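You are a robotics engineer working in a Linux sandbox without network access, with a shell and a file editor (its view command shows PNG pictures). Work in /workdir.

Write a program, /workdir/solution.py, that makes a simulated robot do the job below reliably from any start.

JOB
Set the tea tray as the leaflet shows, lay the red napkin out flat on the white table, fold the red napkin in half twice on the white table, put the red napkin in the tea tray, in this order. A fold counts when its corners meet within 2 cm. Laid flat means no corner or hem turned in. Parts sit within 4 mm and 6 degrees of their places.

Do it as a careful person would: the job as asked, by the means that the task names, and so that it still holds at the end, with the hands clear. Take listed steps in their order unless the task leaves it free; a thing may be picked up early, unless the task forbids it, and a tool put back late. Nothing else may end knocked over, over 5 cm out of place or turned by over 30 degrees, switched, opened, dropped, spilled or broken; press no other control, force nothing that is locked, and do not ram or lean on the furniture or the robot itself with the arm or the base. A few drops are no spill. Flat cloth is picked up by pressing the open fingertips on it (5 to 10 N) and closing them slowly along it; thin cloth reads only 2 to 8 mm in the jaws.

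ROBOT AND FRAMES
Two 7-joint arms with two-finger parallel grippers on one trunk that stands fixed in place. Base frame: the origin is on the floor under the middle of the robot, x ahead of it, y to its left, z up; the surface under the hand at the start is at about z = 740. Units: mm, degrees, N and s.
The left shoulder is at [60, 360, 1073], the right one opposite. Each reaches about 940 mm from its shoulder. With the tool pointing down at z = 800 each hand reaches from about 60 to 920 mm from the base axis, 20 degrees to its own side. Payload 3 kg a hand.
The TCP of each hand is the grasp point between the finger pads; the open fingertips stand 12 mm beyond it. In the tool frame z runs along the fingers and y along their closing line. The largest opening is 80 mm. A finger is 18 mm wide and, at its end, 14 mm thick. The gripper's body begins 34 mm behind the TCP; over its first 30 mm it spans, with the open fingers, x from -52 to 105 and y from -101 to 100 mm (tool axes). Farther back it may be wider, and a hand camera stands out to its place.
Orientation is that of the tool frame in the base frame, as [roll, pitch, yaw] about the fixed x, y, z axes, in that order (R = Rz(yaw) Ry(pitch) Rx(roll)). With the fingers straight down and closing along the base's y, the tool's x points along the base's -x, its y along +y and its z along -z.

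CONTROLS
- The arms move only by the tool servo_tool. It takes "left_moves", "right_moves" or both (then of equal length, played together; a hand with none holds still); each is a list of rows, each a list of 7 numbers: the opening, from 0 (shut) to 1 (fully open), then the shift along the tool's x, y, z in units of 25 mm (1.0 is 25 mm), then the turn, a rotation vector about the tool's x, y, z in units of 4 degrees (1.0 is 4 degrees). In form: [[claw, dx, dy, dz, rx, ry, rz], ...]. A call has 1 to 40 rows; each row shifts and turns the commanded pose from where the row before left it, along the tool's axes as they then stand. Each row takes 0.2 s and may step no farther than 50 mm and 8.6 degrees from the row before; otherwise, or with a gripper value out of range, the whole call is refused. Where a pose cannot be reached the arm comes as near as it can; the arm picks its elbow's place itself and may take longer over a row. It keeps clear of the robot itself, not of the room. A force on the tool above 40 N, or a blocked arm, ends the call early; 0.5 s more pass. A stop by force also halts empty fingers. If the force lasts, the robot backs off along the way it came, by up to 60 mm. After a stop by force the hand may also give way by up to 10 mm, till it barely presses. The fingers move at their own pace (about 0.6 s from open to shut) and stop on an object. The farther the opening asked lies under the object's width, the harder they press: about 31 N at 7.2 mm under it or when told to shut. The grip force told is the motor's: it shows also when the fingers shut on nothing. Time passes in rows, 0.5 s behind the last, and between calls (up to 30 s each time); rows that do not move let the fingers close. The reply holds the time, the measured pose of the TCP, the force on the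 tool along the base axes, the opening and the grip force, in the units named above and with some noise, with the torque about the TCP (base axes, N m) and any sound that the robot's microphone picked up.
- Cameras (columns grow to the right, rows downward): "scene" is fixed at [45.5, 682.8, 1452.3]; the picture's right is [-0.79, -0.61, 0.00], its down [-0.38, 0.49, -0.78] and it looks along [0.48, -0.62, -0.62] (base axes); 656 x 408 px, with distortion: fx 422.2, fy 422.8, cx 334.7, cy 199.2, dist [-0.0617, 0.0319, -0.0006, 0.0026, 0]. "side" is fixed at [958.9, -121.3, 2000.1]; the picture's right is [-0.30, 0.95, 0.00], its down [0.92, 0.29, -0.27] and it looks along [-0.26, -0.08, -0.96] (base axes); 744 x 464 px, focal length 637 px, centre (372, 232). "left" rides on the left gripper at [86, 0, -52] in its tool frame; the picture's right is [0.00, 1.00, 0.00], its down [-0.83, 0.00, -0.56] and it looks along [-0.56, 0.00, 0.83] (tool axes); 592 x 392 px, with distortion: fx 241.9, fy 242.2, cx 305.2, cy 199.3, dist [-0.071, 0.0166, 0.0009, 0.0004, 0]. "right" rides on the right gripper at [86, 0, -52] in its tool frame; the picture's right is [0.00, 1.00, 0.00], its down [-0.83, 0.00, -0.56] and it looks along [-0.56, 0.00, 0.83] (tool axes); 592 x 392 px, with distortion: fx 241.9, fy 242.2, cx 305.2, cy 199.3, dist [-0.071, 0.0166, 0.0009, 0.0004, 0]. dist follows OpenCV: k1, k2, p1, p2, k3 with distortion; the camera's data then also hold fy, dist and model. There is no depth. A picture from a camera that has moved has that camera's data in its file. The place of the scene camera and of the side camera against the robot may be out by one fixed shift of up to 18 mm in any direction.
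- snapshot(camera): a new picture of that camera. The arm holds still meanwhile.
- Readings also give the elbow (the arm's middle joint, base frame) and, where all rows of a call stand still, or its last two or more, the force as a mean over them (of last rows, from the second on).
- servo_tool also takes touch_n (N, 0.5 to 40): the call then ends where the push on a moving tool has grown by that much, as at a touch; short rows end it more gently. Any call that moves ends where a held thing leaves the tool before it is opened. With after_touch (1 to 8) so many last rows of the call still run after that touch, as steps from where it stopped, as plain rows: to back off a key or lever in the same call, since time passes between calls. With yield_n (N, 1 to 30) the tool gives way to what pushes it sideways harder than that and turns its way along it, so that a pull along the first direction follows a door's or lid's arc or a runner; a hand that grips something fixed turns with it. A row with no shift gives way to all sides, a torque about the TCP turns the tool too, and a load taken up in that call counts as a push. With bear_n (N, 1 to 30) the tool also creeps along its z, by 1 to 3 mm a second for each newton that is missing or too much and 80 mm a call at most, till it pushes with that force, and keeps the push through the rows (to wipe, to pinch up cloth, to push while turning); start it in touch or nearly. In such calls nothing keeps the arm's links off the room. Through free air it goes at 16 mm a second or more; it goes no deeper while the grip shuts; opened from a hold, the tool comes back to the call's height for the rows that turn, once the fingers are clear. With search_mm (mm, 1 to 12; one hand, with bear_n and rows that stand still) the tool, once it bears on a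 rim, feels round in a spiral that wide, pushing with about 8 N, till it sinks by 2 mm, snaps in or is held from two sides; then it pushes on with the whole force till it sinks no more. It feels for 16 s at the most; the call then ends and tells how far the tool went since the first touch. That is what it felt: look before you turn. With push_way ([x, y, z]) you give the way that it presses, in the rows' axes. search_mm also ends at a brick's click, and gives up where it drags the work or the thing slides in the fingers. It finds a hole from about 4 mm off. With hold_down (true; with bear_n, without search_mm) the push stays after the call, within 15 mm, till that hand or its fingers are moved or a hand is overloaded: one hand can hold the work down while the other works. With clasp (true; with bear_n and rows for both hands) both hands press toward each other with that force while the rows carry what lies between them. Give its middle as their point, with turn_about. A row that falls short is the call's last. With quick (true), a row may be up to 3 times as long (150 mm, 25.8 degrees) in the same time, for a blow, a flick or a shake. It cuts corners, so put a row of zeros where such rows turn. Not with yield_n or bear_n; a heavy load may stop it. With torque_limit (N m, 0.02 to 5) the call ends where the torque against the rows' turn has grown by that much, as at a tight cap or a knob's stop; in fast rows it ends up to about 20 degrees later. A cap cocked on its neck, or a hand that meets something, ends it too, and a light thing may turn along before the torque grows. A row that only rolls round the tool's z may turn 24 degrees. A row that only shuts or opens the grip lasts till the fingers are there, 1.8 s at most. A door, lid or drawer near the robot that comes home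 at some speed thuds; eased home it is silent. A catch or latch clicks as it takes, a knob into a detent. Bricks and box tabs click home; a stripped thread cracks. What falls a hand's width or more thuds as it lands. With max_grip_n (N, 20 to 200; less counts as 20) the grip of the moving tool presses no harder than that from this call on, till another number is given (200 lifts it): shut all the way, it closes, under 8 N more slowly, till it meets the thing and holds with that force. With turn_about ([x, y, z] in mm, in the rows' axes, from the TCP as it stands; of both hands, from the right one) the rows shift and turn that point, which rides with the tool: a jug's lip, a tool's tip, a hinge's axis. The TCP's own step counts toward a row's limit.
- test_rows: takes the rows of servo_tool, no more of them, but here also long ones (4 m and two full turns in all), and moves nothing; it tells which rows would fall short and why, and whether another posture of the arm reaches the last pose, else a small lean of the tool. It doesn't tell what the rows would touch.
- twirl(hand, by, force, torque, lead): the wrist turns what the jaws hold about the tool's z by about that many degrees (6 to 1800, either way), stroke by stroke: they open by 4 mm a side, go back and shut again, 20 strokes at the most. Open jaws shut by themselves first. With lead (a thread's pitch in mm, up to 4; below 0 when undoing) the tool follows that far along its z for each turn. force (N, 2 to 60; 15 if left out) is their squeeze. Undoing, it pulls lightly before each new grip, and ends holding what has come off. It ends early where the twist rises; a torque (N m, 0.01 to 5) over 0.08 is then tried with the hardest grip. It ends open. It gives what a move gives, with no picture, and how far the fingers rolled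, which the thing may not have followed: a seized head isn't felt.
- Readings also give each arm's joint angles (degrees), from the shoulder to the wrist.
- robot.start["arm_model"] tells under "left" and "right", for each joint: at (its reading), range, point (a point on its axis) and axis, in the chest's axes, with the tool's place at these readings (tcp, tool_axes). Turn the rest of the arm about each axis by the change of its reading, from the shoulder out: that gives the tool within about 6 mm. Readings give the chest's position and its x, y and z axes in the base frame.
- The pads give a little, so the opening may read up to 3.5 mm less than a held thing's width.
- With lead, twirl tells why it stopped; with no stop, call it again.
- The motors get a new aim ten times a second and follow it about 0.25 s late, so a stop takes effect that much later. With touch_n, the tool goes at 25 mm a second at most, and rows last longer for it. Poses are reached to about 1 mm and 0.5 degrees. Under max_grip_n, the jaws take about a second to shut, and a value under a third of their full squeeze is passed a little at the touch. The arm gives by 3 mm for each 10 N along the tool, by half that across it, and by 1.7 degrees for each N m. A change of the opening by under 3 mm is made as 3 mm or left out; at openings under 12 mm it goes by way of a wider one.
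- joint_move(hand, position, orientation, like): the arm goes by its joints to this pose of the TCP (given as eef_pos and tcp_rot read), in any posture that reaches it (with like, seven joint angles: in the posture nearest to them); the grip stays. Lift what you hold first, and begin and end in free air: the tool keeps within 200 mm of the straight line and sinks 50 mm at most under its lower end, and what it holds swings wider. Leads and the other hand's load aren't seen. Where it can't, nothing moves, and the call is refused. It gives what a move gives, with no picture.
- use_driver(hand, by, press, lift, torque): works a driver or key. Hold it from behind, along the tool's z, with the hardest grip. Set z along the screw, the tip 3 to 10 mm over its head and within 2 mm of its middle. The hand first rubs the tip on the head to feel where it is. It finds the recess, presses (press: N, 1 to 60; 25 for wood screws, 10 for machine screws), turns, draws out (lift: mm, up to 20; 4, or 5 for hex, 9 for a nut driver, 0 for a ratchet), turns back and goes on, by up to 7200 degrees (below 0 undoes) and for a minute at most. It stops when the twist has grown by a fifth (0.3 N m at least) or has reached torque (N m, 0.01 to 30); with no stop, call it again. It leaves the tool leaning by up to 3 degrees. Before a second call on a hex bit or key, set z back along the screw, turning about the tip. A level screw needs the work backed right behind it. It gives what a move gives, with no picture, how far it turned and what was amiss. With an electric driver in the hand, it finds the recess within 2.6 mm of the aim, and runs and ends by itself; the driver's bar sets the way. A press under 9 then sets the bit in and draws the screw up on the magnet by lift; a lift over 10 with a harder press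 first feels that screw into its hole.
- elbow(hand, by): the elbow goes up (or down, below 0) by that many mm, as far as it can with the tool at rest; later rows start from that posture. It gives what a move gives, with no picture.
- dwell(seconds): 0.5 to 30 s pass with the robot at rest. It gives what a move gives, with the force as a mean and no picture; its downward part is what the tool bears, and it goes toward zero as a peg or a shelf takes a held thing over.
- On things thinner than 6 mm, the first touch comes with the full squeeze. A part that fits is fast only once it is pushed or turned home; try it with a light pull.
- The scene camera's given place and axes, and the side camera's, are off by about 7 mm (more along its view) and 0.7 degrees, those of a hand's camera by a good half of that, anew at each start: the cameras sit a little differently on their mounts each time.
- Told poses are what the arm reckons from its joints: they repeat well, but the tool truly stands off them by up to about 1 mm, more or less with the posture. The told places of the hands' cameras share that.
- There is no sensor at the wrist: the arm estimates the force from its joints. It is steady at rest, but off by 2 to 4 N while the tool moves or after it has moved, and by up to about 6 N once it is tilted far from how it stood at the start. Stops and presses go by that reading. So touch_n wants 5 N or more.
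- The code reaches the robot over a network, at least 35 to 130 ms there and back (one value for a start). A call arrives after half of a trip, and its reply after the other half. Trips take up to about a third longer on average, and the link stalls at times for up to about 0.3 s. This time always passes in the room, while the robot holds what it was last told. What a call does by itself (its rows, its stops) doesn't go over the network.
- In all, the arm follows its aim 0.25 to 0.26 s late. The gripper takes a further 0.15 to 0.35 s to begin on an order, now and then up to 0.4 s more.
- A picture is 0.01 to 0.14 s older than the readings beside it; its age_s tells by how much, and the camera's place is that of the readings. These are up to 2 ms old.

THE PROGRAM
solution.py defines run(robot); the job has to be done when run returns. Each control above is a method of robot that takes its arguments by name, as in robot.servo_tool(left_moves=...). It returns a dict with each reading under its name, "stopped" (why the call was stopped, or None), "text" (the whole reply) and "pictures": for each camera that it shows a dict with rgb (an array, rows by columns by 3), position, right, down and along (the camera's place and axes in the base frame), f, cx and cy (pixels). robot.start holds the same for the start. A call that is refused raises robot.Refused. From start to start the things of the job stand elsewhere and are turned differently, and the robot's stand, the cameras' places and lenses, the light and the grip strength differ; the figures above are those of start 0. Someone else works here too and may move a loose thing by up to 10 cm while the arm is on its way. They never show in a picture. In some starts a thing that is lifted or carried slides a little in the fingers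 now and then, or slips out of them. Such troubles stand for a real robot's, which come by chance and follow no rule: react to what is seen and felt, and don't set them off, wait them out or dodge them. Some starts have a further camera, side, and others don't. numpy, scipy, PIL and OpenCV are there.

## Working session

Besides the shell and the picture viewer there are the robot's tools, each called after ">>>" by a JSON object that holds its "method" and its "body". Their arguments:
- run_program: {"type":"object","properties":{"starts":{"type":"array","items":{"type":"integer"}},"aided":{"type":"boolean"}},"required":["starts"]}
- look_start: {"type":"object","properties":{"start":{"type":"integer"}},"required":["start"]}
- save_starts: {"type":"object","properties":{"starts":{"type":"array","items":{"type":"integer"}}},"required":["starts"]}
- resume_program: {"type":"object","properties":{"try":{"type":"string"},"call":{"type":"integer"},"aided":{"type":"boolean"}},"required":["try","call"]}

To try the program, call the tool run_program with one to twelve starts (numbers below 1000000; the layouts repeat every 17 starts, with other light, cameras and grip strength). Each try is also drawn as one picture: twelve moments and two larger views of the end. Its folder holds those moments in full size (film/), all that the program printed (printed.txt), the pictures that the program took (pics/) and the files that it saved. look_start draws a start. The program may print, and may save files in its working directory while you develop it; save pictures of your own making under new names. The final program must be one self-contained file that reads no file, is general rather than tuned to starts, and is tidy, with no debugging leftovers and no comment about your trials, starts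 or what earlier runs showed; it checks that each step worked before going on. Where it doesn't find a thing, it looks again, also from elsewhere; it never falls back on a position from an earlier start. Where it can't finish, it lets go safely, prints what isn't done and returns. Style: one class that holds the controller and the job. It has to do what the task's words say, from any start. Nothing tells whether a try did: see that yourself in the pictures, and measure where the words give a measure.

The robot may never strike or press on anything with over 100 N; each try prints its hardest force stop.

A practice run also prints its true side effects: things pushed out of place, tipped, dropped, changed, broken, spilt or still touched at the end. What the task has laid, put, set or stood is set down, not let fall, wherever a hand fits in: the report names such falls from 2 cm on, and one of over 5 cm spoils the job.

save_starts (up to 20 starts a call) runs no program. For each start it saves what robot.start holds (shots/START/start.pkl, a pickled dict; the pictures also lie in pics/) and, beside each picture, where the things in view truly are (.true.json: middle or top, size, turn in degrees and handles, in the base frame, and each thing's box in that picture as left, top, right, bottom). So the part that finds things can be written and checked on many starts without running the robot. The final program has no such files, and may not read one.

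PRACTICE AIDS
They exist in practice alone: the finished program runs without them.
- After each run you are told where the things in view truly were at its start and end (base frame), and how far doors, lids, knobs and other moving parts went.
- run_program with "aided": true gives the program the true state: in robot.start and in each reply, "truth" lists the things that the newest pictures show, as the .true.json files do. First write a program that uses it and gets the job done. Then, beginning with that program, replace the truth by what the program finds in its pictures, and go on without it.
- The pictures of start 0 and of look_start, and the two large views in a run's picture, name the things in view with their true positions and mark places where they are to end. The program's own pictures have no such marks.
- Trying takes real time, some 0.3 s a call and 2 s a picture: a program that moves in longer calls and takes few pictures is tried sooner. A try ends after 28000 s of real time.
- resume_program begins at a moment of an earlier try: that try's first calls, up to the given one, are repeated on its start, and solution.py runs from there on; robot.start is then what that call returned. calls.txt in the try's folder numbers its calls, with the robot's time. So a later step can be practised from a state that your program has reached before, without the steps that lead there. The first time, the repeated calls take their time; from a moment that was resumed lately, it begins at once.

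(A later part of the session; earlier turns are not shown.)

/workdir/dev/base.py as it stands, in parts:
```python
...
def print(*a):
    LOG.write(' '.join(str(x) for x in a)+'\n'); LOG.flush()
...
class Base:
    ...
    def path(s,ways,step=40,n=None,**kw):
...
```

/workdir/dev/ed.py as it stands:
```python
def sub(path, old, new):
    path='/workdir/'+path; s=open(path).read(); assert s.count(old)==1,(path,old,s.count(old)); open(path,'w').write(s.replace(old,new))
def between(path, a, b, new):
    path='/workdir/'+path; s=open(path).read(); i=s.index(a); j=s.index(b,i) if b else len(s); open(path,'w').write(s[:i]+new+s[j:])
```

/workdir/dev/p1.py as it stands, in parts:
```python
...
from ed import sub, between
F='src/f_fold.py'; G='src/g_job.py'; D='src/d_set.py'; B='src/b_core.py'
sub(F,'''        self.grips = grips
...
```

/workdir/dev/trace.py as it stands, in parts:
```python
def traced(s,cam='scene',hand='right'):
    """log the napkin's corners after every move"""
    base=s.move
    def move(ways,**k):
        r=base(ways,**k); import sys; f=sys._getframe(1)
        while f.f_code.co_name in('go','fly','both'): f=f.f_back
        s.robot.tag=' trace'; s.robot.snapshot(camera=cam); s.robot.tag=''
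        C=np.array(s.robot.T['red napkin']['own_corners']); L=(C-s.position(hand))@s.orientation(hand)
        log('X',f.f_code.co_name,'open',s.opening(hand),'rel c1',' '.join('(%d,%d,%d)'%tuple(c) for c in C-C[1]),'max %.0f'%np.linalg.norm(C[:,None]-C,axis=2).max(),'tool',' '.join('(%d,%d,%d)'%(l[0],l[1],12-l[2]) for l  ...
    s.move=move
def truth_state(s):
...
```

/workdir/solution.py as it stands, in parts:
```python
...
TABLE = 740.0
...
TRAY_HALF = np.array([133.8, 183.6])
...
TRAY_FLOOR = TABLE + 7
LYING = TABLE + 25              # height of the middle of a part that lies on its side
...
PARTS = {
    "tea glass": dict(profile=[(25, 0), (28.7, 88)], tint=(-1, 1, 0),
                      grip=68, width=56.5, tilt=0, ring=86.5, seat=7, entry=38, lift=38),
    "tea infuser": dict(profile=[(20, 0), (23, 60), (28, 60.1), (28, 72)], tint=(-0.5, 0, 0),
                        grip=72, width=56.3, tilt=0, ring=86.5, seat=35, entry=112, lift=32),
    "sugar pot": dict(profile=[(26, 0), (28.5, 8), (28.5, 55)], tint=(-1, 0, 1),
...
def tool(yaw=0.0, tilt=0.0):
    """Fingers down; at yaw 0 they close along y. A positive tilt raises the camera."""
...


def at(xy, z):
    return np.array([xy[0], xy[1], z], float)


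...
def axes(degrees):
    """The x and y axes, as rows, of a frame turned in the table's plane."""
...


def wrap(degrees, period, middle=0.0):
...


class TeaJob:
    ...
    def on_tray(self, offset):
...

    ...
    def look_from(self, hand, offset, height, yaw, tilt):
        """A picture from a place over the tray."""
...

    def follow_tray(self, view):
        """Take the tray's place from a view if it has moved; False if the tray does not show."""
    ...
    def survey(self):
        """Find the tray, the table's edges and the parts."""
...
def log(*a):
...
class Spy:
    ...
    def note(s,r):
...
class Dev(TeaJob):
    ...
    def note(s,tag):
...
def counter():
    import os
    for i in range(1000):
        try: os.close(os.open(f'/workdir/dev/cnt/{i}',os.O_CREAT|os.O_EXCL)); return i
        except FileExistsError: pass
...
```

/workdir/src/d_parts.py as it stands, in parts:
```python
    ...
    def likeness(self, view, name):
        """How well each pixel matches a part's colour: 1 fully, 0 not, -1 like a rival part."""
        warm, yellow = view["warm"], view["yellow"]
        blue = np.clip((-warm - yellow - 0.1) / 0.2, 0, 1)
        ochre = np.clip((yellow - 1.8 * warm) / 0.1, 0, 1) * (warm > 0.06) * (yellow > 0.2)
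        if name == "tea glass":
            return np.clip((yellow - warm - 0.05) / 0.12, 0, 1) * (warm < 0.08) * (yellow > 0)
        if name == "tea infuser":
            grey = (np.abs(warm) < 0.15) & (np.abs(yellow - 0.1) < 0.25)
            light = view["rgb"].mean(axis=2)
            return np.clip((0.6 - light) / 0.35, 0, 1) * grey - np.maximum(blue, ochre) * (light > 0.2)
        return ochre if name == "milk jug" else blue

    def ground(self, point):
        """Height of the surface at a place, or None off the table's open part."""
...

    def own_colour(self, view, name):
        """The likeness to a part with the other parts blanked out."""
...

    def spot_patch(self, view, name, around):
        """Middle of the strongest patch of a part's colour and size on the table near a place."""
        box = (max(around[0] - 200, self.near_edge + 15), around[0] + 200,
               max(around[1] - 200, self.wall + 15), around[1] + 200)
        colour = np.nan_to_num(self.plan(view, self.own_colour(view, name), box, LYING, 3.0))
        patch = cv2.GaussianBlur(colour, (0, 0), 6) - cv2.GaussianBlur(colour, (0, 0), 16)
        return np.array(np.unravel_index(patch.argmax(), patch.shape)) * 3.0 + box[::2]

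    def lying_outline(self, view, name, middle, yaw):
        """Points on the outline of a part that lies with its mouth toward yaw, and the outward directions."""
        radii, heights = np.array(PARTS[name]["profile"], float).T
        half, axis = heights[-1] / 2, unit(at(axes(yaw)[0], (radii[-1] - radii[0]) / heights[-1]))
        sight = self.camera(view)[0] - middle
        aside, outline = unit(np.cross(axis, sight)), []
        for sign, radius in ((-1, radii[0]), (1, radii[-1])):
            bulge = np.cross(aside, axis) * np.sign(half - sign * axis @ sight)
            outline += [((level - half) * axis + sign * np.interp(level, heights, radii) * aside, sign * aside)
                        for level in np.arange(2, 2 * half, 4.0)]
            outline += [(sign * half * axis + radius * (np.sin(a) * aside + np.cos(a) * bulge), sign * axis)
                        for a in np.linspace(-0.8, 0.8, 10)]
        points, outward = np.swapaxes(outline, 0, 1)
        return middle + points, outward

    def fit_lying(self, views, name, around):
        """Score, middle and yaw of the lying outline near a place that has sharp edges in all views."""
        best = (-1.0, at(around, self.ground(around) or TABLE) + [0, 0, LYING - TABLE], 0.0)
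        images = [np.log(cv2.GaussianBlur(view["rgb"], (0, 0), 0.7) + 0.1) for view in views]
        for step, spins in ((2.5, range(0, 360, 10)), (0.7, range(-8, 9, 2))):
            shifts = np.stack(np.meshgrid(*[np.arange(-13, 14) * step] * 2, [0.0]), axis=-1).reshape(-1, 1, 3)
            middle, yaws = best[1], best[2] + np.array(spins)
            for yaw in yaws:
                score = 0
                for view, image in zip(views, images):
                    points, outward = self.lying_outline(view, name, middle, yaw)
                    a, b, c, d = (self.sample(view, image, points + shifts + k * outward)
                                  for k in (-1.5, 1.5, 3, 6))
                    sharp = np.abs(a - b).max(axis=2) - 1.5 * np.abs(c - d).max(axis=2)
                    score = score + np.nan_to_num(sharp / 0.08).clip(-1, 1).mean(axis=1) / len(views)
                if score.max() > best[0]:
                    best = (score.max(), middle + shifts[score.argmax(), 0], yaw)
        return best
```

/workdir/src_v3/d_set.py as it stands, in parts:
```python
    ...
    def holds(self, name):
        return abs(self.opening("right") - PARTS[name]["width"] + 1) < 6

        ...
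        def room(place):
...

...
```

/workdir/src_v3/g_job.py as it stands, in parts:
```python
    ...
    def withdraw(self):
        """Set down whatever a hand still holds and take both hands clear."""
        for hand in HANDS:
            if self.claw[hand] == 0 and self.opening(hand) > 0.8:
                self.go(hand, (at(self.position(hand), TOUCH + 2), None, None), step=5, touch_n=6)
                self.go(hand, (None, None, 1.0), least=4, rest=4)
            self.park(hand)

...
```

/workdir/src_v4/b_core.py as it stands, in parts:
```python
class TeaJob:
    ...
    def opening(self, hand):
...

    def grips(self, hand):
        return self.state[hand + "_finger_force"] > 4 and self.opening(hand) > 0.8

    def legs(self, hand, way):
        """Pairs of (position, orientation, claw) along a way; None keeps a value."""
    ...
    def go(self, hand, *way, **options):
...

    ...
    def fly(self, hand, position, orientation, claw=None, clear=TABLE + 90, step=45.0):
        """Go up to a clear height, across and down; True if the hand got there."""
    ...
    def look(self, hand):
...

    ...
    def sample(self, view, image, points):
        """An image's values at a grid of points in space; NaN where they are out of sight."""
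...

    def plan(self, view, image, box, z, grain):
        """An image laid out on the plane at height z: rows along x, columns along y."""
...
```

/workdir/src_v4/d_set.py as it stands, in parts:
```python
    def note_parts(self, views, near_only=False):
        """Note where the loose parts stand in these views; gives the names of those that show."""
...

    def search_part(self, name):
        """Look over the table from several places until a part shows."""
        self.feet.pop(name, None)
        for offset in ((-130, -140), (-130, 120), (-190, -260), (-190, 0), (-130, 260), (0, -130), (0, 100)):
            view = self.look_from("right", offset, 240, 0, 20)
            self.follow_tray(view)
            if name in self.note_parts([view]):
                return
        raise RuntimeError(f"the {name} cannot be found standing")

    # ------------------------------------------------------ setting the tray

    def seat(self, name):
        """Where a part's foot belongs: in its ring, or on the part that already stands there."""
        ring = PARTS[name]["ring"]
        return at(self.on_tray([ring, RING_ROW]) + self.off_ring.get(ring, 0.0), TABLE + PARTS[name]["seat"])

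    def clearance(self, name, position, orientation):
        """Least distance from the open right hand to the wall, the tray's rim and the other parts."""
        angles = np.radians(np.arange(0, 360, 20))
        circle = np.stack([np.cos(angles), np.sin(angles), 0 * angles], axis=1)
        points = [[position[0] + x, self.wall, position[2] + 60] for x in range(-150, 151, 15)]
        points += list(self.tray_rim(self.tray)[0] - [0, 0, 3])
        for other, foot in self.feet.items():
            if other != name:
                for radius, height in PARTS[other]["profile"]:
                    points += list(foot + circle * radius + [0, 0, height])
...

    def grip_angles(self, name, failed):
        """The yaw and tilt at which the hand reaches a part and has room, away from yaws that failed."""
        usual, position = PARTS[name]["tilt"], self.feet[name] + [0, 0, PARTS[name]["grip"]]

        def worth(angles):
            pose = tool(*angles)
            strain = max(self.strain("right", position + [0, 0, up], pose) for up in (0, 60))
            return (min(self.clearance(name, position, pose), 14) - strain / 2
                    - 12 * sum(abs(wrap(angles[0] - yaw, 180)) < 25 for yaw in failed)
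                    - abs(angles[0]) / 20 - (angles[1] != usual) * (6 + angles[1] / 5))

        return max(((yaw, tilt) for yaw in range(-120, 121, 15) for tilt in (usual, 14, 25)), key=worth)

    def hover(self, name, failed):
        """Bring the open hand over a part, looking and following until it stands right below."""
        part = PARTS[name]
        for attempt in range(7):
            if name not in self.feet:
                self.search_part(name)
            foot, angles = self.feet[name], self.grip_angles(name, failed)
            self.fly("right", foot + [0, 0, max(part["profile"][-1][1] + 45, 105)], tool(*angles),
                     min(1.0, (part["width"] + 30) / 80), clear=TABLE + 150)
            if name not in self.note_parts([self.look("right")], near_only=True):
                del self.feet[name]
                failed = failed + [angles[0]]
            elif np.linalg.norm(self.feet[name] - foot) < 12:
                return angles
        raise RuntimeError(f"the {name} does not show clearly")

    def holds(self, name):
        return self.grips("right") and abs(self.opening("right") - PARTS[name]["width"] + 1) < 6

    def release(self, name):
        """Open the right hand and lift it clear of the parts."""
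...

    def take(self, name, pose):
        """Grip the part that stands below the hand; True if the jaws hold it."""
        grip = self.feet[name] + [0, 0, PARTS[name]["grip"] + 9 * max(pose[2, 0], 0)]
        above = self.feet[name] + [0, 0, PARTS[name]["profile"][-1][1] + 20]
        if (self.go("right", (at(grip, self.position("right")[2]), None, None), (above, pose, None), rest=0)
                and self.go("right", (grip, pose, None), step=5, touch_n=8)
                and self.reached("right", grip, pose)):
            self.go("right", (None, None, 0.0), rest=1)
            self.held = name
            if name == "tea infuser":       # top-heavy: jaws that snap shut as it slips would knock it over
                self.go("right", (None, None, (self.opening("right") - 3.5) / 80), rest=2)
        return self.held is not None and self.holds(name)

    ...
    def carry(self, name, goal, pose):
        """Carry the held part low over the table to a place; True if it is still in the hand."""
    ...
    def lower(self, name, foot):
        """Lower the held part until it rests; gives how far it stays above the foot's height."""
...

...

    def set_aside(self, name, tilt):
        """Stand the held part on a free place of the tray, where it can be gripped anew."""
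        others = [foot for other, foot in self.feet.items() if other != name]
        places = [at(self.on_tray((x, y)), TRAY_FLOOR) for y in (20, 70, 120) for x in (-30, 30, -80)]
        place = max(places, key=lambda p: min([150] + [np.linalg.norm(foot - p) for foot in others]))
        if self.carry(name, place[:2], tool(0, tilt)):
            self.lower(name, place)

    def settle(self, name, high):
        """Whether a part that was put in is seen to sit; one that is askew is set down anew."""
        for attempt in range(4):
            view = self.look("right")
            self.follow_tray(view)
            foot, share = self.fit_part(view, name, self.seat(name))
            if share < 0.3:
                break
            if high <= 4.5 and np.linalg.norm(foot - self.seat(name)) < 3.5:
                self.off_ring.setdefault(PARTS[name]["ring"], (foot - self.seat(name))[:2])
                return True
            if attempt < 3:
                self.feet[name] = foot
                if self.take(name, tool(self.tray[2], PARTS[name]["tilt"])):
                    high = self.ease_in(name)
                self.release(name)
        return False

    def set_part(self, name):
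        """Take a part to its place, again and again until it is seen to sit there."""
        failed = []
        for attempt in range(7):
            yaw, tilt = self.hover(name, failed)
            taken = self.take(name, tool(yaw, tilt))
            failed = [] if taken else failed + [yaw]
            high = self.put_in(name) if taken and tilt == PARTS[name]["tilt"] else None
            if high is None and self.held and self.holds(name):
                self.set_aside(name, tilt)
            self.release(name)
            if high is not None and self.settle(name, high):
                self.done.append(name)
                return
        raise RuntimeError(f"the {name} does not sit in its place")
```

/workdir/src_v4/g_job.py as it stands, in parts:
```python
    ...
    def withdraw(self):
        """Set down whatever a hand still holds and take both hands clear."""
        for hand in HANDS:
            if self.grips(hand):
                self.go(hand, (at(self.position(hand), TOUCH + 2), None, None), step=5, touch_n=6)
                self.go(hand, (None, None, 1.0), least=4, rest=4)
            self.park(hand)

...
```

```bash
cd /workdir; grep -n -A8 "def withdraw" dev/clean_v1.py; grep -n -A2 "def holds" dev/clean_v1.py; cat > /tmp/ed2.py <<'EOF'
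import sys; sys.path.insert(0,'/workdir/dev')
from ed import *
P='src/d_parts.py'; S='src/d_set.py'
between(P,'    def spot_patch(','    def lying_outline(','''    def spot_patch(self, view, name):
        """Middle of the strongest patch of a part's colour and size below the camera, or None."""
        x, y = view["place"][:2]
        box = (self.near_edge + 15, self.tray[0] + TRAY_HALF[0], max(y - 220, self.wall + 15), y + 220)
        colour = np.nan_to_num(self.plan(view, self.own_colour(view, name), box, LYING, 3.0))
        patch = cv2.GaussianBlur(colour, (0, 0), 6) - cv2.GaussianBlur(colour, (0, 0), 16)
        middle = np.array(np.unravel_index(patch.argmax(), patch.shape)) * 3.0 + box[::2]
        return middle if patch.max() > 0.06 else None

''')
sub(P,'        x, y = view["place"][:2]\n','        y = view["place"][1]\n')
between(P,'    def fit_lying(',None,'''    def fit_lying(self, views, name, around):
        """Middle and yaw of a lying outline near a place that has sharp edges in all views, or None."""
        best = (-1.0, around, 0.0)
        images = [np.log(cv2.GaussianBlur(view["rgb"], (0, 0), 0.7) + 0.1) for view in views]
        for step, spins in ((2.5, range(0, 360, 10)), (0.7, range(-8, 9, 2))):
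            shifts = np.stack(np.meshgrid(*[np.arange(-18, 19) * step] * 2, [0.0]), axis=-1).reshape(-1, 1, 3)
            middle = at(best[1], (self.ground(best[1]) or TABLE) + LYING - TABLE)
            for yaw in best[2] + np.array(spins):
                score = 0
                for view, image in zip(views, images):
                    points, outward = self.lying_outline(view, name, middle, yaw)
                    inside, outside, near, far = (self.sample(view, image, points + shifts + k * outward)
                                                  for k in (-1.5, 1.5, 3, 6))
                    sharp = np.abs(inside - outside).max(axis=2) - 1.5 * np.abs(near - far).max(axis=2)
                    score = score + np.nan_to_num(sharp / 0.08).clip(-1, 1).mean(axis=1) / len(views)
                if score.max() > best[0]:
                    best = (score.max(), middle + shifts[score.argmax(), 0], yaw)
        self.score = best[0]
        return best[1:] if best[0] > 0.38 else None
''')
between(S,'    def search_part(','    # ------------------------------------------------------ setting','''    def search_part(self, name):
        """Look over the table, first where the hand is, until a part shows; one that lies is stood up."""
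        self.feet.pop(name, None)
        here = axes(self.tray[2]) @ (self.off_wall(self.position("right")) - self.tray[:2])
        for offset in (here, (-130, -140), (-130, 120), (-190, -260), (-190, 0), (-130, 260), (0, -280),
                       (0, -130), (0, 100)):
            view = self.look_from("right", offset, 240, 0, 20)
            self.follow_tray(view)
            patch = None if name == "sugar pot lid" else self.spot_patch(view, name)
            if (patch is not None and self.stand_up(name, patch)) or name in self.note_parts([view]):
                return
        raise RuntimeError(f"the {name} cannot be found")

    def off_wall(self, place):
        """The nearest place over which the hand can turn without meeting the wall."""
        return np.array([place[0], max(place[1], self.wall + 130)])

    def see_lying(self, name, around):
        """Look from three sides; gives the middle and yaw of the part if it lies there, else None."""
        views = []
        for yaw in (-85, 85, 0):
            self.fly("right", at(self.off_wall(around), TABLE + 150), tool(yaw), 1.0, clear=TABLE + 150)
            views.append(self.look("right"))
        return self.fit_lying(views, name, around)

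''')
between(S,'    def grip_angles(','    def hover(','''    def room(self, name, position, yaw, tilt):
        """How well a pose suits the right hand: its clearance, less any strain on the arm."""
        pose = tool(yaw, tilt)
        strain = max(self.strain("right", position + [0, 0, up], pose) for up in (0, 60))
        twist = max(0, abs(wrap(yaw, 360)) - 120)
        return min(self.clearance(name, position, pose), 14) - strain / 2 - 3 * twist

    def grip_angles(self, name, failed):
        """The yaw and tilt at which the hand reaches a part and has room, away from yaws that failed."""
        usual, position = PARTS[name]["tilt"], self.feet[name] + [0, 0, PARTS[name]["grip"]]

        def worth(angles):
            return (self.room(name, position, *angles)
                    - 12 * sum(abs(wrap(angles[0] - yaw, 180)) < 25 for yaw in failed)
                    - abs(angles[0]) / 20 - (angles[1] != usual) * (6 + angles[1] / 5))

        return max(((yaw, tilt) for yaw in range(-120, 121, 15) for tilt in (usual, 14, 25)), key=worth)

''')
sub(S,'return self.grips("right") and abs(self.opening','return abs(self.opening')
between(S,'            if name == "tea infuser":  ','        return self.held is not None','')
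between(S,'    def set_aside(','    def settle(','''    def free_place(self, name):
        """A place on the tray's floor that is well away from the other parts."""
        others = [foot for other, foot in self.feet.items() if other != name]
        places = [at(self.on_tray((x, y)), TRAY_FLOOR) for y in (90, 50, 10) for x in (-30, 30, -70)]
        return max(places, key=lambda p: min([150] + [np.linalg.norm(foot - p) for foot in others]))

    def set_aside(self, name, tilt):
        """Stand the held part on the tray, where it can be gripped anew."""
        place = self.free_place(name)
        if self.carry(name, place[:2], tool(0, tilt)):
            self.lower(name, place)

    def bring_down(self, place, pose):
        """Take the held part over the others to a place and lower it there until it rests."""
        self.fly("right", at(place, TABLE + 135), tool(), clear=TABLE + 135, step=25)
        if self.fly("right", place + [0, 0, 20], pose, clear=TABLE + 135, step=15):
            self.go("right", (place - [0, 0, 10], None, None), step=4, touch_n=6)

    def stand_up(self, name, around):
        """If a part lies on its side near a place, stand it up on the tray; True if it was stood up.

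        The hand takes it leaning toward its mouth; where it cannot, it first lays it on the tray.
        """
        top, place = PARTS[name]["profile"][-1][1], self.free_place(name)
        for attempt in range(5):
            lying = self.see_lying(name, around)
            if lying is None:
                break
            around, yaw = lying
            grip = around + at(axes(yaw)[0] * (top / 2 - 8), 6)
            flip, tilt = max(((0, -20), (0, 0), (180, 0), (0, 20), (180, 20)),
                             key=lambda way: self.room(name, grip, yaw + way[0], way[1]) - way[1] / 5)
            if (self.fly("right", grip + [0, 0, 45], tool(yaw + flip, tilt), clear=TABLE + 150)
                    and self.go("right", (grip, None, None), step=5, touch_n=8)):
                self.go("right", (None, None, 0.0), rest=1)
            if self.holds(name) and tilt < 0:
                goal = place + [0, 0, top - 7]
                yaw = max((-90, -120, 120, 90), key=lambda angle: self.room(name, goal, angle, 65))
                self.bring_down(goal, tool(yaw, 65))
                self.release(name)
                self.feet[name] = place
                return True
            if self.holds(name):
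                around = place + [0, 0, LYING - TABLE]
                self.bring_down(around + [0, 0, 6], tool(flip / 2, tilt))
            self.release(name)
        return False

''')
sub(S,'''                self.set_aside(name, tilt)
            self.release(name)
''','''                self.set_aside(name, tilt)
            elif high is None:
                del self.feet[name]
            self.release(name)
''')
sub('src/b_core.py','''    def grips(self, hand):
        return self.state[hand + "_finger_force"] > 4 and self.opening(hand) > 0.8

''','')
sub('src/g_job.py','if self.grips(hand):','if self.claw[hand] == 0 and self.opening(hand) > 0.8:')
EOF
python3 /tmp/ed2.py && cat > dev/e54.py <<'EOF'
class D2(Dev):
    def see_lying(s,name,around):
        r=super().see_lying(name,around); t=s.robot.T[name]
        print('  see',name,'tilt',t['tilt'],'score %.2f'%s.score,'seed err',(np.array(around[:2])-t['centre'][:2]).round(),*(() if r is None else ('err',(r[0]-t['centre']).round(1),'yaw',r[1],'at',(r[0][:2]-s.tray[:2]).round()))); return r
    def bring_down(s,place,pose):
        a=s.state['right_tcp_rot']; super().bring_down(place,pose); print('  down from',a,'to',s.state['right_tcp_rot'],(s.position('right')-place).round(1),s.opening('right'))
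def run(robot):
    s=D2(Spy(robot)); k=counter(); rng=np.random.default_rng(k+30); name='tea infuser'
    s.survey(); s.note('survey')
    def spot():
        while 1:
            p=s.on_tray([rng.uniform(-200,60),rng.uniform(-350,120) if rng.random()<.4 else rng.uniform(-350,-220)]); l=np.abs(p-s.tray[:2])-TRAY_HALF
            if abs(l.max())>45 and not(l.max()<0 and p[1]-s.tray[1]<-50) and all(np.linalg.norm(p-f[:2])>125 for o,f in s.feet.items() if o!=name): return p
    s.set_part('tea glass')
    try:
      for r in range(3):
        yaw,tilt=s.hover(name,[]); s.take(name,tool(yaw,tilt))
        p=spot(); y=rng.uniform(-100,100); t=rng.choice([-35,40]); g=s.ground(p)
        s.fly('right',at(p,g+74),tool(y,t+tilt),clear=TABLE+190); s.go('right',(None,None,1.0),least=2,rest=2); s.go('right',(at(p,TABLE+170),None,None)); s.held=None
        s.state=s.robot.dwell(seconds=1); print('round',r)
        s.search_part(name); s.robot.snapshot(camera='right'); t=s.robot.T[name]; print('  => tilt',t['tilt'],(np.array(t['centre'])-s.feet[name]).round())
      s.search_part(name); s.set_part(name)
      for n in ('sugar pot','milk jug'): s.search_part(n)
    except RuntimeError as e: print('FAIL',e)
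    s.withdraw()
EOF
./mk.sh e54; grep -c "def stand_up\|def room\|def free_place" solution.py; grep -c grips solution.py
```

```text
1066:    def withdraw(self):
1067-        """Set down whatever a hand still holds and take both hands clear."""
1068-        for hand in HANDS:
1069-            if self.claw[hand] == 0 and self.opening(hand) > 0.8:
1070-                self.go(hand, (at(self.position(hand), TOUCH + 2), None, None), step=5, touch_n=6)
1071-                self.go(hand, (None, None, 1.0), least=4, rest=4)
1072-            self.park(hand)
1073-
1074-    def do_job(self):
571:    def holds(self, name):
572-        return abs(self.opening("right") - PARTS[name]["width"] + 1) < 6
573-
built e54
3
0
```

```bash
cd /workdir && ls && wc -l src/*.py && cat mk.sh && cat dev/e54.py
```

```text
__pycache__
dev
mk.sh
pics
runs
shots
solution.py
src
src_v1
src_v2
src_v3
src_v4
start0
v
   76 src/a_head.py
  179 src/b_core.py
  146 src/c_tray.py
  145 src/d_parts.py
  259 src/d_set.py
  103 src/e_flat.py
  211 src/f_fold.py
  114 src/g_job.py
 1233 total
#!/bin/bash
cd /workdir; rm -f dev/cnt/*; cat src/[a-g]_*.py dev/hook.py dev/nap_dev.py dev/trace.py dev/$1.py | grep -v "^exec(open" > solution.py; python -c "compile(open('/workdir/solution.py').read(),'s','exec')" && echo built $1
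class D2(Dev):
    def see_lying(s,name,around):
        r=super().see_lying(name,around); t=s.robot.T[name]
        print('  see',name,'tilt',t['tilt'],'score %.2f'%s.score,'seed err',(np.array(around[:2])-t['centre'][:2]).round(),*(() if r is None else ('err',(r[0]-t['centre']).round(1),'yaw',r[1],'at',(r[0][:2]-s.tray[:2]).round()))); return r
    def bring_down(s,place,pose):
        a=s.state['right_tcp_rot']; super().bring_down(place,pose); print('  down from',a,'to',s.state['right_tcp_rot'],(s.position('right')-place).round(1),s.opening('right'))
def run(robot):
    s=D2(Spy(robot)); k=counter(); rng=np.random.default_rng(k+30); name='tea infuser'
    s.survey(); s.note('survey')
    def spot():
        while 1:
            p=s.on_tray([rng.uniform(-200,60),rng.uniform(-350,120) if rng.random()<.4 else rng.uniform(-350,-220)]); l=np.abs(p-s.tray[:2])-TRAY_HALF
            if abs(l.max())>45 and not(l.max()<0 and p[1]-s.tray[1]<-50) and all(np.linalg.norm(p-f[:2])>125 for o,f in s.feet.items() if o!=name): return p
    s.set_part('tea glass')
    try:
      for r in range(3):
        yaw,tilt=s.hover(name,[]); s.take(name,tool(yaw,tilt))
        p=spot(); y=rng.uniform(-100,100); t=rng.choice([-35,40]); g=s.ground(p)
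        s.fly('right',at(p,g+74),tool(y,t+tilt),clear=TABLE+190); s.go('right',(None,None,1.0),least=2,rest=2); s.go('right',(at(p,TABLE+170),None,None)); s.held=None
        s.state=s.robot.dwell(seconds=1); print('round',r)
        s.search_part(name); s.robot.snapshot(camera='right'); t=s.robot.T[name]; print('  => tilt',t['tilt'],(np.array(t['centre'])-s.feet[name]).round())
      s.search_part(name); s.set_part(name)
      for n in ('sugar pot','milk jug'): s.search_part(n)
    except RuntimeError as e: print('FAIL',e)
    s.withdraw()
```

```bash
cd /workdir && cat src/a_head.py src/b_core.py src/c_tray.py
```

```text
"""Sets the tea tray, lays the napkin flat, folds it twice and puts it in the tray."""
import cv2
import numpy as np
from scipy.ndimage import gaussian_filter1d, map_coordinates
from scipy.optimize import least_squares
from scipy.spatial.transform import Rotation

HANDS = ("left", "right")
SHOULDER = {"left": np.array([60.0, 360.0]), "right": np.array([60.0, -360.0])}
SHOULDER_HEIGHT = 1073.0
ELBOW_UP = [0.0, 0.0, 0.0, 120.0, 0.0, 60.0, 0.0]
TABLE = 740.0
TOUCH = TABLE + 12.5            # height of the TCP when the fingertips touch the table
TABLE_BOX = (200, 1000, -800, 600)
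FINGER_ROW = 255                # the fingers show below this row of a hand camera's picture
TRAY_HALF = np.array([133.8, 183.6])
TRAY_RIM = TABLE + 20
TRAY_FLOOR = TABLE + 7
LYING = TABLE + 25              # height of the middle of a part that lies on its side
NAPKIN = 310.0
RING_ROW = -129.0               # place of the three rings along the tray
NEAREST_FOLD = 520.0            # least x of the napkin's middle at which the elbows leave room to fold it
# The way of the fingertip that raises an overhanging hem: ahead of the table's edge, above the table.
SCOOP = [(-10, -23), (-8, -18), (-7, -8), (-5, -2), (-2, 4), (2, 9), (6, 16)]
BODY_BOX = [(-52, -101, -200), (105, 100, -34)]     # the gripper's body in the tool frame

# profile: (radius, height) from the foot up. tint: the mix of red, green and blue that marks the part.
# grip: height of the TCP over the foot. width: what the jaws hold. tilt: of the hand that holds it.
# ring: its place across the tray. Heights of its foot over the table: seat (in its place), entry (as it
# is brought in) and lift (as it is carried: low, yet clear of the tray's rim if it slides in the jaws).
PARTS = {
    "tea glass": dict(profile=[(25, 0), (28.7, 88)], tint=(-1, 1, 0),
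                      grip=68, width=56.5, tilt=0, ring=86.5, seat=7, entry=38, lift=38),
    "tea infuser": dict(profile=[(20, 0), (23, 60), (28, 60.1), (28, 72)], tint=(-0.5, 0, 0),
                        grip=72, width=56.3, tilt=0, ring=86.5, seat=35, entry=112, lift=32),
    "sugar pot": dict(profile=[(26, 0), (28.5, 8), (28.5, 55)], tint=(-1, 0, 1),
                      grip=44, width=57, tilt=-8, ring=0, seat=7, entry=46, lift=46),
    "sugar pot lid": dict(profile=[(23.5, 0), (23.5, 6), (29, 6.1), (29, 9), (7, 15), (8.3, 31.5)],
                          tint=(-1, 0, 1), grip=26, width=16.2, tilt=0, ring=0, seat=56, entry=78, lift=38),
    "milk jug": dict(profile=[(25, 0), (28.5, 22), (21.5, 53), (25.3, 69)], tint=(0, 1, -1),
                     grip=54, width=46.7, tilt=0, ring=-86.5, seat=7, entry=38, lift=38),
}


def turn(axis, degrees):
    """Rotation matrix about a base axis (by name) or about a vector."""
    vector = np.eye(3)["xyz".index(axis)] if isinstance(axis, str) else unit(axis)
    return Rotation.from_rotvec(vector * np.radians(degrees)).as_matrix()


def tool(yaw=0.0, tilt=0.0):
    """Fingers down; at yaw 0 they close along y. A positive tilt raises the camera."""
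    return turn("z", yaw) @ np.diag([-1.0, 1.0, -1.0]) @ turn("y", tilt)


def at(xy, z):
    return np.array([xy[0], xy[1], z], float)


def unit(vector):
    return np.asarray(vector, float) / (np.linalg.norm(vector, axis=-1, keepdims=True) + 1e-12)


def heading(vector):
    return np.degrees(np.arctan2(vector[1], vector[0]))


def axes(degrees):
    """The x and y axes, as rows, of a frame turned in the table's plane."""
    return turn("z", degrees)[:2, :2].T


def wrap(degrees, period, middle=0.0):
    return (degrees - middle + period / 2) % period - period / 2 + middle


class TeaJob:
    """The controller (motion and cameras) and the job that is built on it."""

    def __init__(self, robot):
        self.robot = robot
        self.state = robot.start
        self.claw = {hand: 1.0 for hand in HANDS}
        self.mount = {hand: np.zeros(6) for hand in HANDS}
        self.white = {}
        self.tray = None
        self.near_edge = self.left_edge = self.wall = None
        self.feet = {}
        self.off_ring = {}
        self.done = []
        self.held = None
        self.napkin = None

    # ---------------------------------------------------------------- motion

    def position(self, hand):
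        return np.array(self.state[hand + "_eef_pos"], float)

    def orientation(self, hand):
        return Rotation.from_euler("xyz", self.state[hand + "_tcp_rot"], degrees=True).as_matrix()

    def opening(self, hand):
        return self.state[hand + "_opening"]

    def legs(self, hand, way):
        """Pairs of (position, orientation, claw) along a way; None keeps a value."""
        before = (self.position(hand), self.orientation(hand), self.claw[hand])
        for point in way:
            after = tuple(old if new is None else new for old, new in zip(before, point))
            yield before, after
            before = after

    def rows(self, hand, way, counts):
        rows = []
        for ((p0, r0, c0), (p1, r1, c1)), count in zip(self.legs(hand, way), counts):
            spin = Rotation.from_matrix(r0.T @ r1).as_rotvec() / count
            for i in range(count):
                frame = r0 @ Rotation.from_rotvec(spin * i).as_matrix()
                rows.append([float(np.clip(c0 + (c1 - c0) * (i + 1) / count, 0, 1)),
                             *(frame.T @ (p1 - p0) / count / 25).tolist(),
                             *(np.degrees(spin) / 4).tolist()])
        return rows

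    def move(self, ways, step=40.0, least=1, rest=2, **options):
        """Lead the hands along their ways together; True if no call was stopped."""
        counts = np.max([[max(np.linalg.norm(b[0] - a[0]) / step,
                              np.degrees(Rotation.from_matrix(a[1].T @ b[1]).magnitude()) / 8)
                          for a, b in self.legs(hand, way)] for hand, way in ways.items()], axis=0)
        counts = np.maximum(np.ceil(counts), least).astype(int)
        rows = {hand: self.rows(hand, way, counts) for hand, way in ways.items()}
        for own in rows.values():
            own += [[own[-1][0]] + [0.0] * 6] * rest
        for first in range(0, counts.sum() + rest, 40):
            part = {hand: own[first:first + 40] for hand, own in rows.items()}
            self.state = self.robot.servo_tool(
                **{hand + "_moves": own for hand, own in part.items()}, **options)
            self.claw.update({hand: own[-1][0] for hand, own in part.items()})
            if self.state["stopped"]:
                return False
        return True

    def go(self, hand, *way, **options):
        return self.move({hand: way}, **options)

    def in_reach(self, hand, way):
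        """Whether a hand could follow a way from where it is."""
        reply = self.robot.test_rows(**{hand + "_moves": self.rows(hand, way, [2] * len(way))})
        return "every row is in reach" in reply["text"]

    def reached(self, hand, position, orientation):
        off = Rotation.from_matrix(self.orientation(hand).T @ orientation).magnitude()
        return np.linalg.norm(self.position(hand) - position) < 6 and np.degrees(off) < 4

    def strain(self, hand, position, orientation):
        """By how much a pose puts the wrist too near its shoulder or too far from it."""
        wrist = (position - at(SHOULDER[hand], SHOULDER_HEIGHT)) @ orientation - [0, 0, 207]
        span = np.hypot(np.linalg.norm(wrist[:2]) - 88, wrist[2])
        return max(0.0, 215 - span, span - 695)

    def swing(self, hand, position, orientation):
        """Go by the joints to a high pose, with the elbow up."""
        try:
            self.state = self.robot.joint_move(
                hand=hand, position=position.tolist(), like=ELBOW_UP,
                orientation=Rotation.from_matrix(orientation).as_euler("xyz", degrees=True).tolist())
        except self.robot.Refused:
            pass

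    def fly(self, hand, position, orientation, claw=None, clear=TABLE + 90, step=45.0):
        """Go up to a clear height, across and down; True if the hand got there."""
        for attempt in range(2):
            here = self.position(hand)
            top = max(clear, min(here[2], position[2]))
            way = [(at(here, top), None, None)] if here[2] < top - 5 else []
            way.append((at(position, max(top, position[2])), orientation, claw))
            if position[2] < top:
                way.append((position, None, None))
            if not self.go(hand, *way, step=step) or self.reached(hand, position, orientation):
                break
            if attempt == 0:
                self.go(hand, (at(self.position(hand), TABLE + 230), None, None))
                self.swing(hand, at(position, max(position[2], TABLE + 230)), orientation)
        return self.reached(hand, position, orientation)

    def park(self, hand):
        """Lift a hand and take it aside, with its elbow up."""
        place = np.array([400.0, SHOULDER[hand][1] * (1.8 if hand == "left" else 1.25), TABLE + 330])
        if self.reached(hand, place, tool()):
            return
        self.go(hand, (at(self.position(hand), max(self.position(hand)[2], TABLE + 230)), None, None),
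                (None, None, 1.0), rest=0)
        self.swing(hand, place, tool())
        if not self.reached(hand, place, tool()):
            self.fly(hand, place, tool())

    # --------------------------------------------------------------- cameras

    def look(self, hand):
        return self.view(hand, self.robot.snapshot(camera=hand)["pictures"][hand])

    def view(self, hand, picture):
        """A picture of a hand's camera, scaled so that the table is white, with its geometry."""
        u, _, vt = np.linalg.svd(np.array([picture[k] for k in ("right", "down", "along")], float))
        view = {"hand": hand, "place": np.array(picture["position"], float), "axes": u @ vt,
                "focal": np.array([picture["f"], picture.get("fy", picture["f"])]),
                "centre": np.array([picture["cx"], picture["cy"]]),
                "dist": np.array(picture.get("dist", [0.0] * 5), float),
                "opening": self.opening(hand), "rgb": np.asarray(picture["rgb"], np.float32)}
        if hand not in self.white:
            pixels = self.plan(view, view["rgb"], TABLE_BOX, TABLE, 8.0)
            pixels = pixels[np.isfinite(pixels[..., 0])]
            level = pixels.min(axis=1)
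            self.white[hand] = np.median(pixels[level >= np.percentile(level, 85)], axis=0)
        view["rgb"] = view["rgb"] / self.white[hand]
        logs = np.log(cv2.GaussianBlur(view["rgb"], (0, 0), 0.8) + 0.02)
        view["warm"] = logs[..., 0] - logs[..., 1]
        view["yellow"] = logs[..., 1] - logs[..., 2]
        return view

    def camera(self, view, mount=None):
        """Place and axes of a view's camera with the correction of its mount."""
        mount = self.mount[view["hand"]] if mount is None else mount
        return (view["place"] + mount[:3] @ view["axes"],
                Rotation.from_rotvec(np.radians(mount[3:])).as_matrix() @ view["axes"])

    def project(self, view, points, mount=None):
        place, frame = self.camera(view, mount)
        local = (points - place) @ frame.T
        depth = np.maximum(local[..., 2], 1e-3)
        x, y = local[..., 0] / depth, local[..., 1] / depth
        k1, k2, p1, p2 = view["dist"][:4]
        r2 = np.minimum(x * x + y * y, 4.0)
        gain = 1 + k1 * r2 + k2 * r2 * r2
        bent = np.stack([x * gain + 2 * p1 * x * y + p2 * (r2 + 2 * x * x),
                         y * gain + 2 * p2 * x * y + p1 * (r2 + 2 * y * y)], axis=-1)
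        return bent * view["focal"] + view["centre"]

    def in_sight(self, view, uv):
        """Which pixels lie in the picture and are not hidden by the hand's own fingers."""
        aside = np.abs(uv[..., 0] - view["centre"][0])
        fingers = (uv[..., 1] > FINGER_ROW) & (aside > view["opening"] - 10)
        return np.all((uv > 4) & (uv < np.array(view["rgb"].shape[1::-1]) - 5), axis=-1) & ~fingers

    def sample(self, view, image, points):
        """An image's values at a grid of points in space; NaN where they are out of sight."""
        uv = self.project(view, points).astype(np.float32)
        values = cv2.remap(np.asarray(image, np.float32), uv, None, cv2.INTER_LINEAR)
        values[~self.in_sight(view, uv)] = np.nan
        return values

    def plan(self, view, image, box, z, grain):
        """An image laid out on the plane at height z: rows along x, columns along y."""
        x, y = np.meshgrid(np.arange(box[0], box[1], grain), np.arange(box[2], box[3], grain),
                           indexing="ij")
        return self.sample(view, image, np.stack([x, y, np.full_like(x, z)], axis=-1))

    def edges(self, view, tint, points, outward, reach):
        """Near each point of an outline, where a tint falls off most sharply toward the outside.

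        Gives the pixels, the directions across and the sharpness, which is 0 out of sight.
        """
        uv = self.project(view, points)
        along = unit(self.project(view, points + np.cross([0, 0, 1], outward)) - uv)
        across = along[:, ::-1] * [-1, 1]
        steps = np.arange(-reach - 3, reach + 3.01, 0.25)
        spots = (uv[:, None] + steps[:, None] * across[:, None]).astype(np.float32)
        image = view["rgb"] @ np.float32(tint)
        values = sum(cv2.remap(image, spots + np.float32(k * along[:, None]), None, cv2.INTER_LINEAR)
                     for k in (-1, 0, 1)) / 3
        fall = -4 * gaussian_filter1d(values, 3, axis=1, order=1)
        rows, best = np.arange(len(uv)), 12 + fall[:, 12:-12].argmax(axis=1)
        before, peak, after = (fall[rows, best + k] for k in (-1, 0, 1))
        offset = steps[best] + np.clip((before - after) / (before - 2 * peak + after - 1e-9) / 8, -0.2, 0.2)
        found = self.in_sight(view, uv) & (peak >= before) & (peak >= after)
        return uv + offset[:, None] * across, across, peak * found

    # ------------------------------------------------ the tray and the table

    def on_tray(self, offset):
        return self.tray[:2] + np.asarray(offset, float) @ axes(self.tray[2])

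    def spot_tray(self, view):
        """Rough place and turn of the tray: a wooden oblong with a rim of something else, or None."""
        wood = (view["warm"] > 0.12) & (view["yellow"] > 0.8 * view["warm"] - 0.03) & (view["yellow"] < 0.9)
        seen = np.nan_to_num(self.plan(view, wood * 2.0 - 1, TABLE_BOX, TRAY_RIM, 4.0))
        cells = np.stack(np.meshgrid(*[np.arange(-260, 261, 4.0)] * 2, indexing="ij"), axis=-1)
        best, place = 0.9, None
        for yaw in range(-30, 31, 3):
            out = (np.abs(cells @ axes(yaw).T) - TRAY_HALF).max(axis=-1)
            inner, border = (out < 0) & (out > -40), (out > 0) & (out < 24)
            score = cv2.filter2D(seen, -1, np.float32(inner / inner.sum() - border / border.sum()),
                                 borderType=cv2.BORDER_CONSTANT)
            if score.max() > best:
                cell = np.array(np.unravel_index(score.argmax(), score.shape))
                best, place = score.max(), np.append(cell * 4.0 + TABLE_BOX[::2], yaw)
        return place

    def tray_rim(self, tray):
        """Points on the outside of the tray's rim, and the outward direction at each."""
        points, outward = [], []
        for k, sign in ((0, 1), (0, -1), (1, 1), (1, -1)):
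            for shift in np.arange(18 - TRAY_HALF[1 - k], TRAY_HALF[1 - k] - 17, 8.0):
                points.append(np.roll([sign * TRAY_HALF[k], shift], k))
                outward.append(np.roll([sign, 0.0], k))
        points, outward = np.array(points) @ axes(tray[2]) + tray[:2], np.array(outward) @ axes(tray[2])
        return np.insert(points, 2, TRAY_RIM, axis=1), np.insert(outward, 2, 0, axis=1)

    def fit_tray(self, views, move_tray=True, move_camera=False):
        """Fit the tray's place, the camera's mount, or both, to the rim; True if the rim fits."""
        hand = views[0]["hand"]
        start = np.concatenate([self.tray, self.mount[hand]])
        play = np.concatenate([np.full(3, 100 if move_tray else 1e-3),
                               np.repeat([3, 0.4], 3) if move_camera else np.full(6, 1e-3)])
        fit = start
        for reach in (14, 6, 3, 2):
            points, outward = self.tray_rim(fit[:3])
            found = []
            for view in views:
                pixels, across, sharpness = self.edges(view, (1, 0, -1), points, outward, reach)
                inside = np.sum((view["place"] - points) * outward, axis=1) < 0
                found.append((view, pixels, across, (sharpness > 0.025) & inside))

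            def misses(values):
                rim = self.tray_rim(values[:3])[0]
                return np.concatenate([
                    np.sum((self.project(view, rim, values[3:]) - pixels) * across, axis=1)[good]
                    for view, pixels, across, good in found] + [0.3 * (values - start) / play])

            fit = least_squares(misses, fit, loss="cauchy", f_scale=reach / 6).x
            self.mount[hand] = fit[3:]
        if np.sum(np.abs(misses(fit)[:-9]) < 0.7) < 40 * len(views):
            self.mount[hand] = start[3:]
            return False
        self.tray = fit[:3]
        return True

    def table_edge(self, view, inside, way):
        """Coordinate of the table's edge that lies from the point inside along an axis, or None."""
        way = np.array(way, float)
        aside = np.linspace(-150, 150, 31)[:, None] * np.abs(way[::-1])
        steps = np.arange(0, 400, 0.5)
        points = np.insert(inside + aside[:, None] + steps[:, None] * way, 2, TABLE, axis=2)
        light = self.sample(view, view["rgb"].min(axis=2), points)
        drop = np.median(np.nan_to_num(-gaussian_filter1d(light, 3, axis=1, order=1)), axis=0)
        return (inside + way * steps[drop.argmax()]) @ np.abs(way) if drop.max() > 0.008 else None

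    def look_from(self, hand, offset, height, yaw, tilt):
        """A picture from a place over the tray."""
        self.fly(hand, at(self.on_tray(offset), TABLE + height), tool(yaw, tilt), 1.0, clear=TABLE + 150)
        return self.look(hand)

    def follow_tray(self, view):
        """Take the tray's place from a view if it has moved; False if the tray does not show."""
        before = self.tray
        if before is None or not self.fit_tray([view]):
            self.tray = self.spot_tray(view)
            if self.tray is None or not self.fit_tray([view]):
                self.tray = before
                return False
        if before is not None and np.all(np.abs(self.tray - before) < [1.5, 1.5, 0.5]):
            self.tray = before
        return True

    def find_tray(self):
        """Look over the table from high up until the tray shows."""
        for x, y, yaw in ((560, -200, 0), (620, -320, 0), (480, -100, 0), (600, 0, -20), (500, -400, 20)):
            self.fly("right", np.array([x, y, TABLE + 360]), tool(yaw, 22), 1.0, clear=TABLE + 200)
            if self.follow_tray(self.look("right")):
                return
        raise RuntimeError("the tray cannot be found")

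    def calibrate(self, hand, poses):
        """Set a hand's camera true on the tray's rim; gives the views that were taken for it."""
        for attempt in range(3):
            views = [self.look_from(hand, *pose) for pose in poses]
            if self.fit_tray(views, move_tray=hand == "right", move_camera=True):
                return views
            self.park(hand)
            self.find_tray()
            self.park("right")
        raise RuntimeError("the tray's rim does not show clearly")

    def find_edge(self, hand, view, offset, way):
        """The table's edge, from a place beside the tray outward; looks closer if it does not show."""
        for step in range(4):
            edge = self.table_edge(view, self.on_tray(offset), way)
            if edge is not None:
                return edge
            view = self.look_from(hand, np.array(offset) + np.array(way) * 60 * step, 280, 0, 20)
        raise RuntimeError("the table's edge cannot be found")

    def survey(self):
        """Find the tray, the table's edges and the parts."""
        self.park("left")
        self.find_tray()
        views = self.calibrate("right", [((-20, -100), 170, -60, 15), ((-10, -70), 180, 0, 25),
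                                         ((-10, -60), 180, 90, 20), ((-130, -140), 240, 0, 20),
                                         ((-130, 120), 240, 0, 20)])
        self.wall = self.find_edge("right", views[3], (0, -230), (0, -1))
        self.near_edge = self.find_edge("right", views[4], (-160, 120), (-1, 0))
        self.note_parts(views[3:])
```

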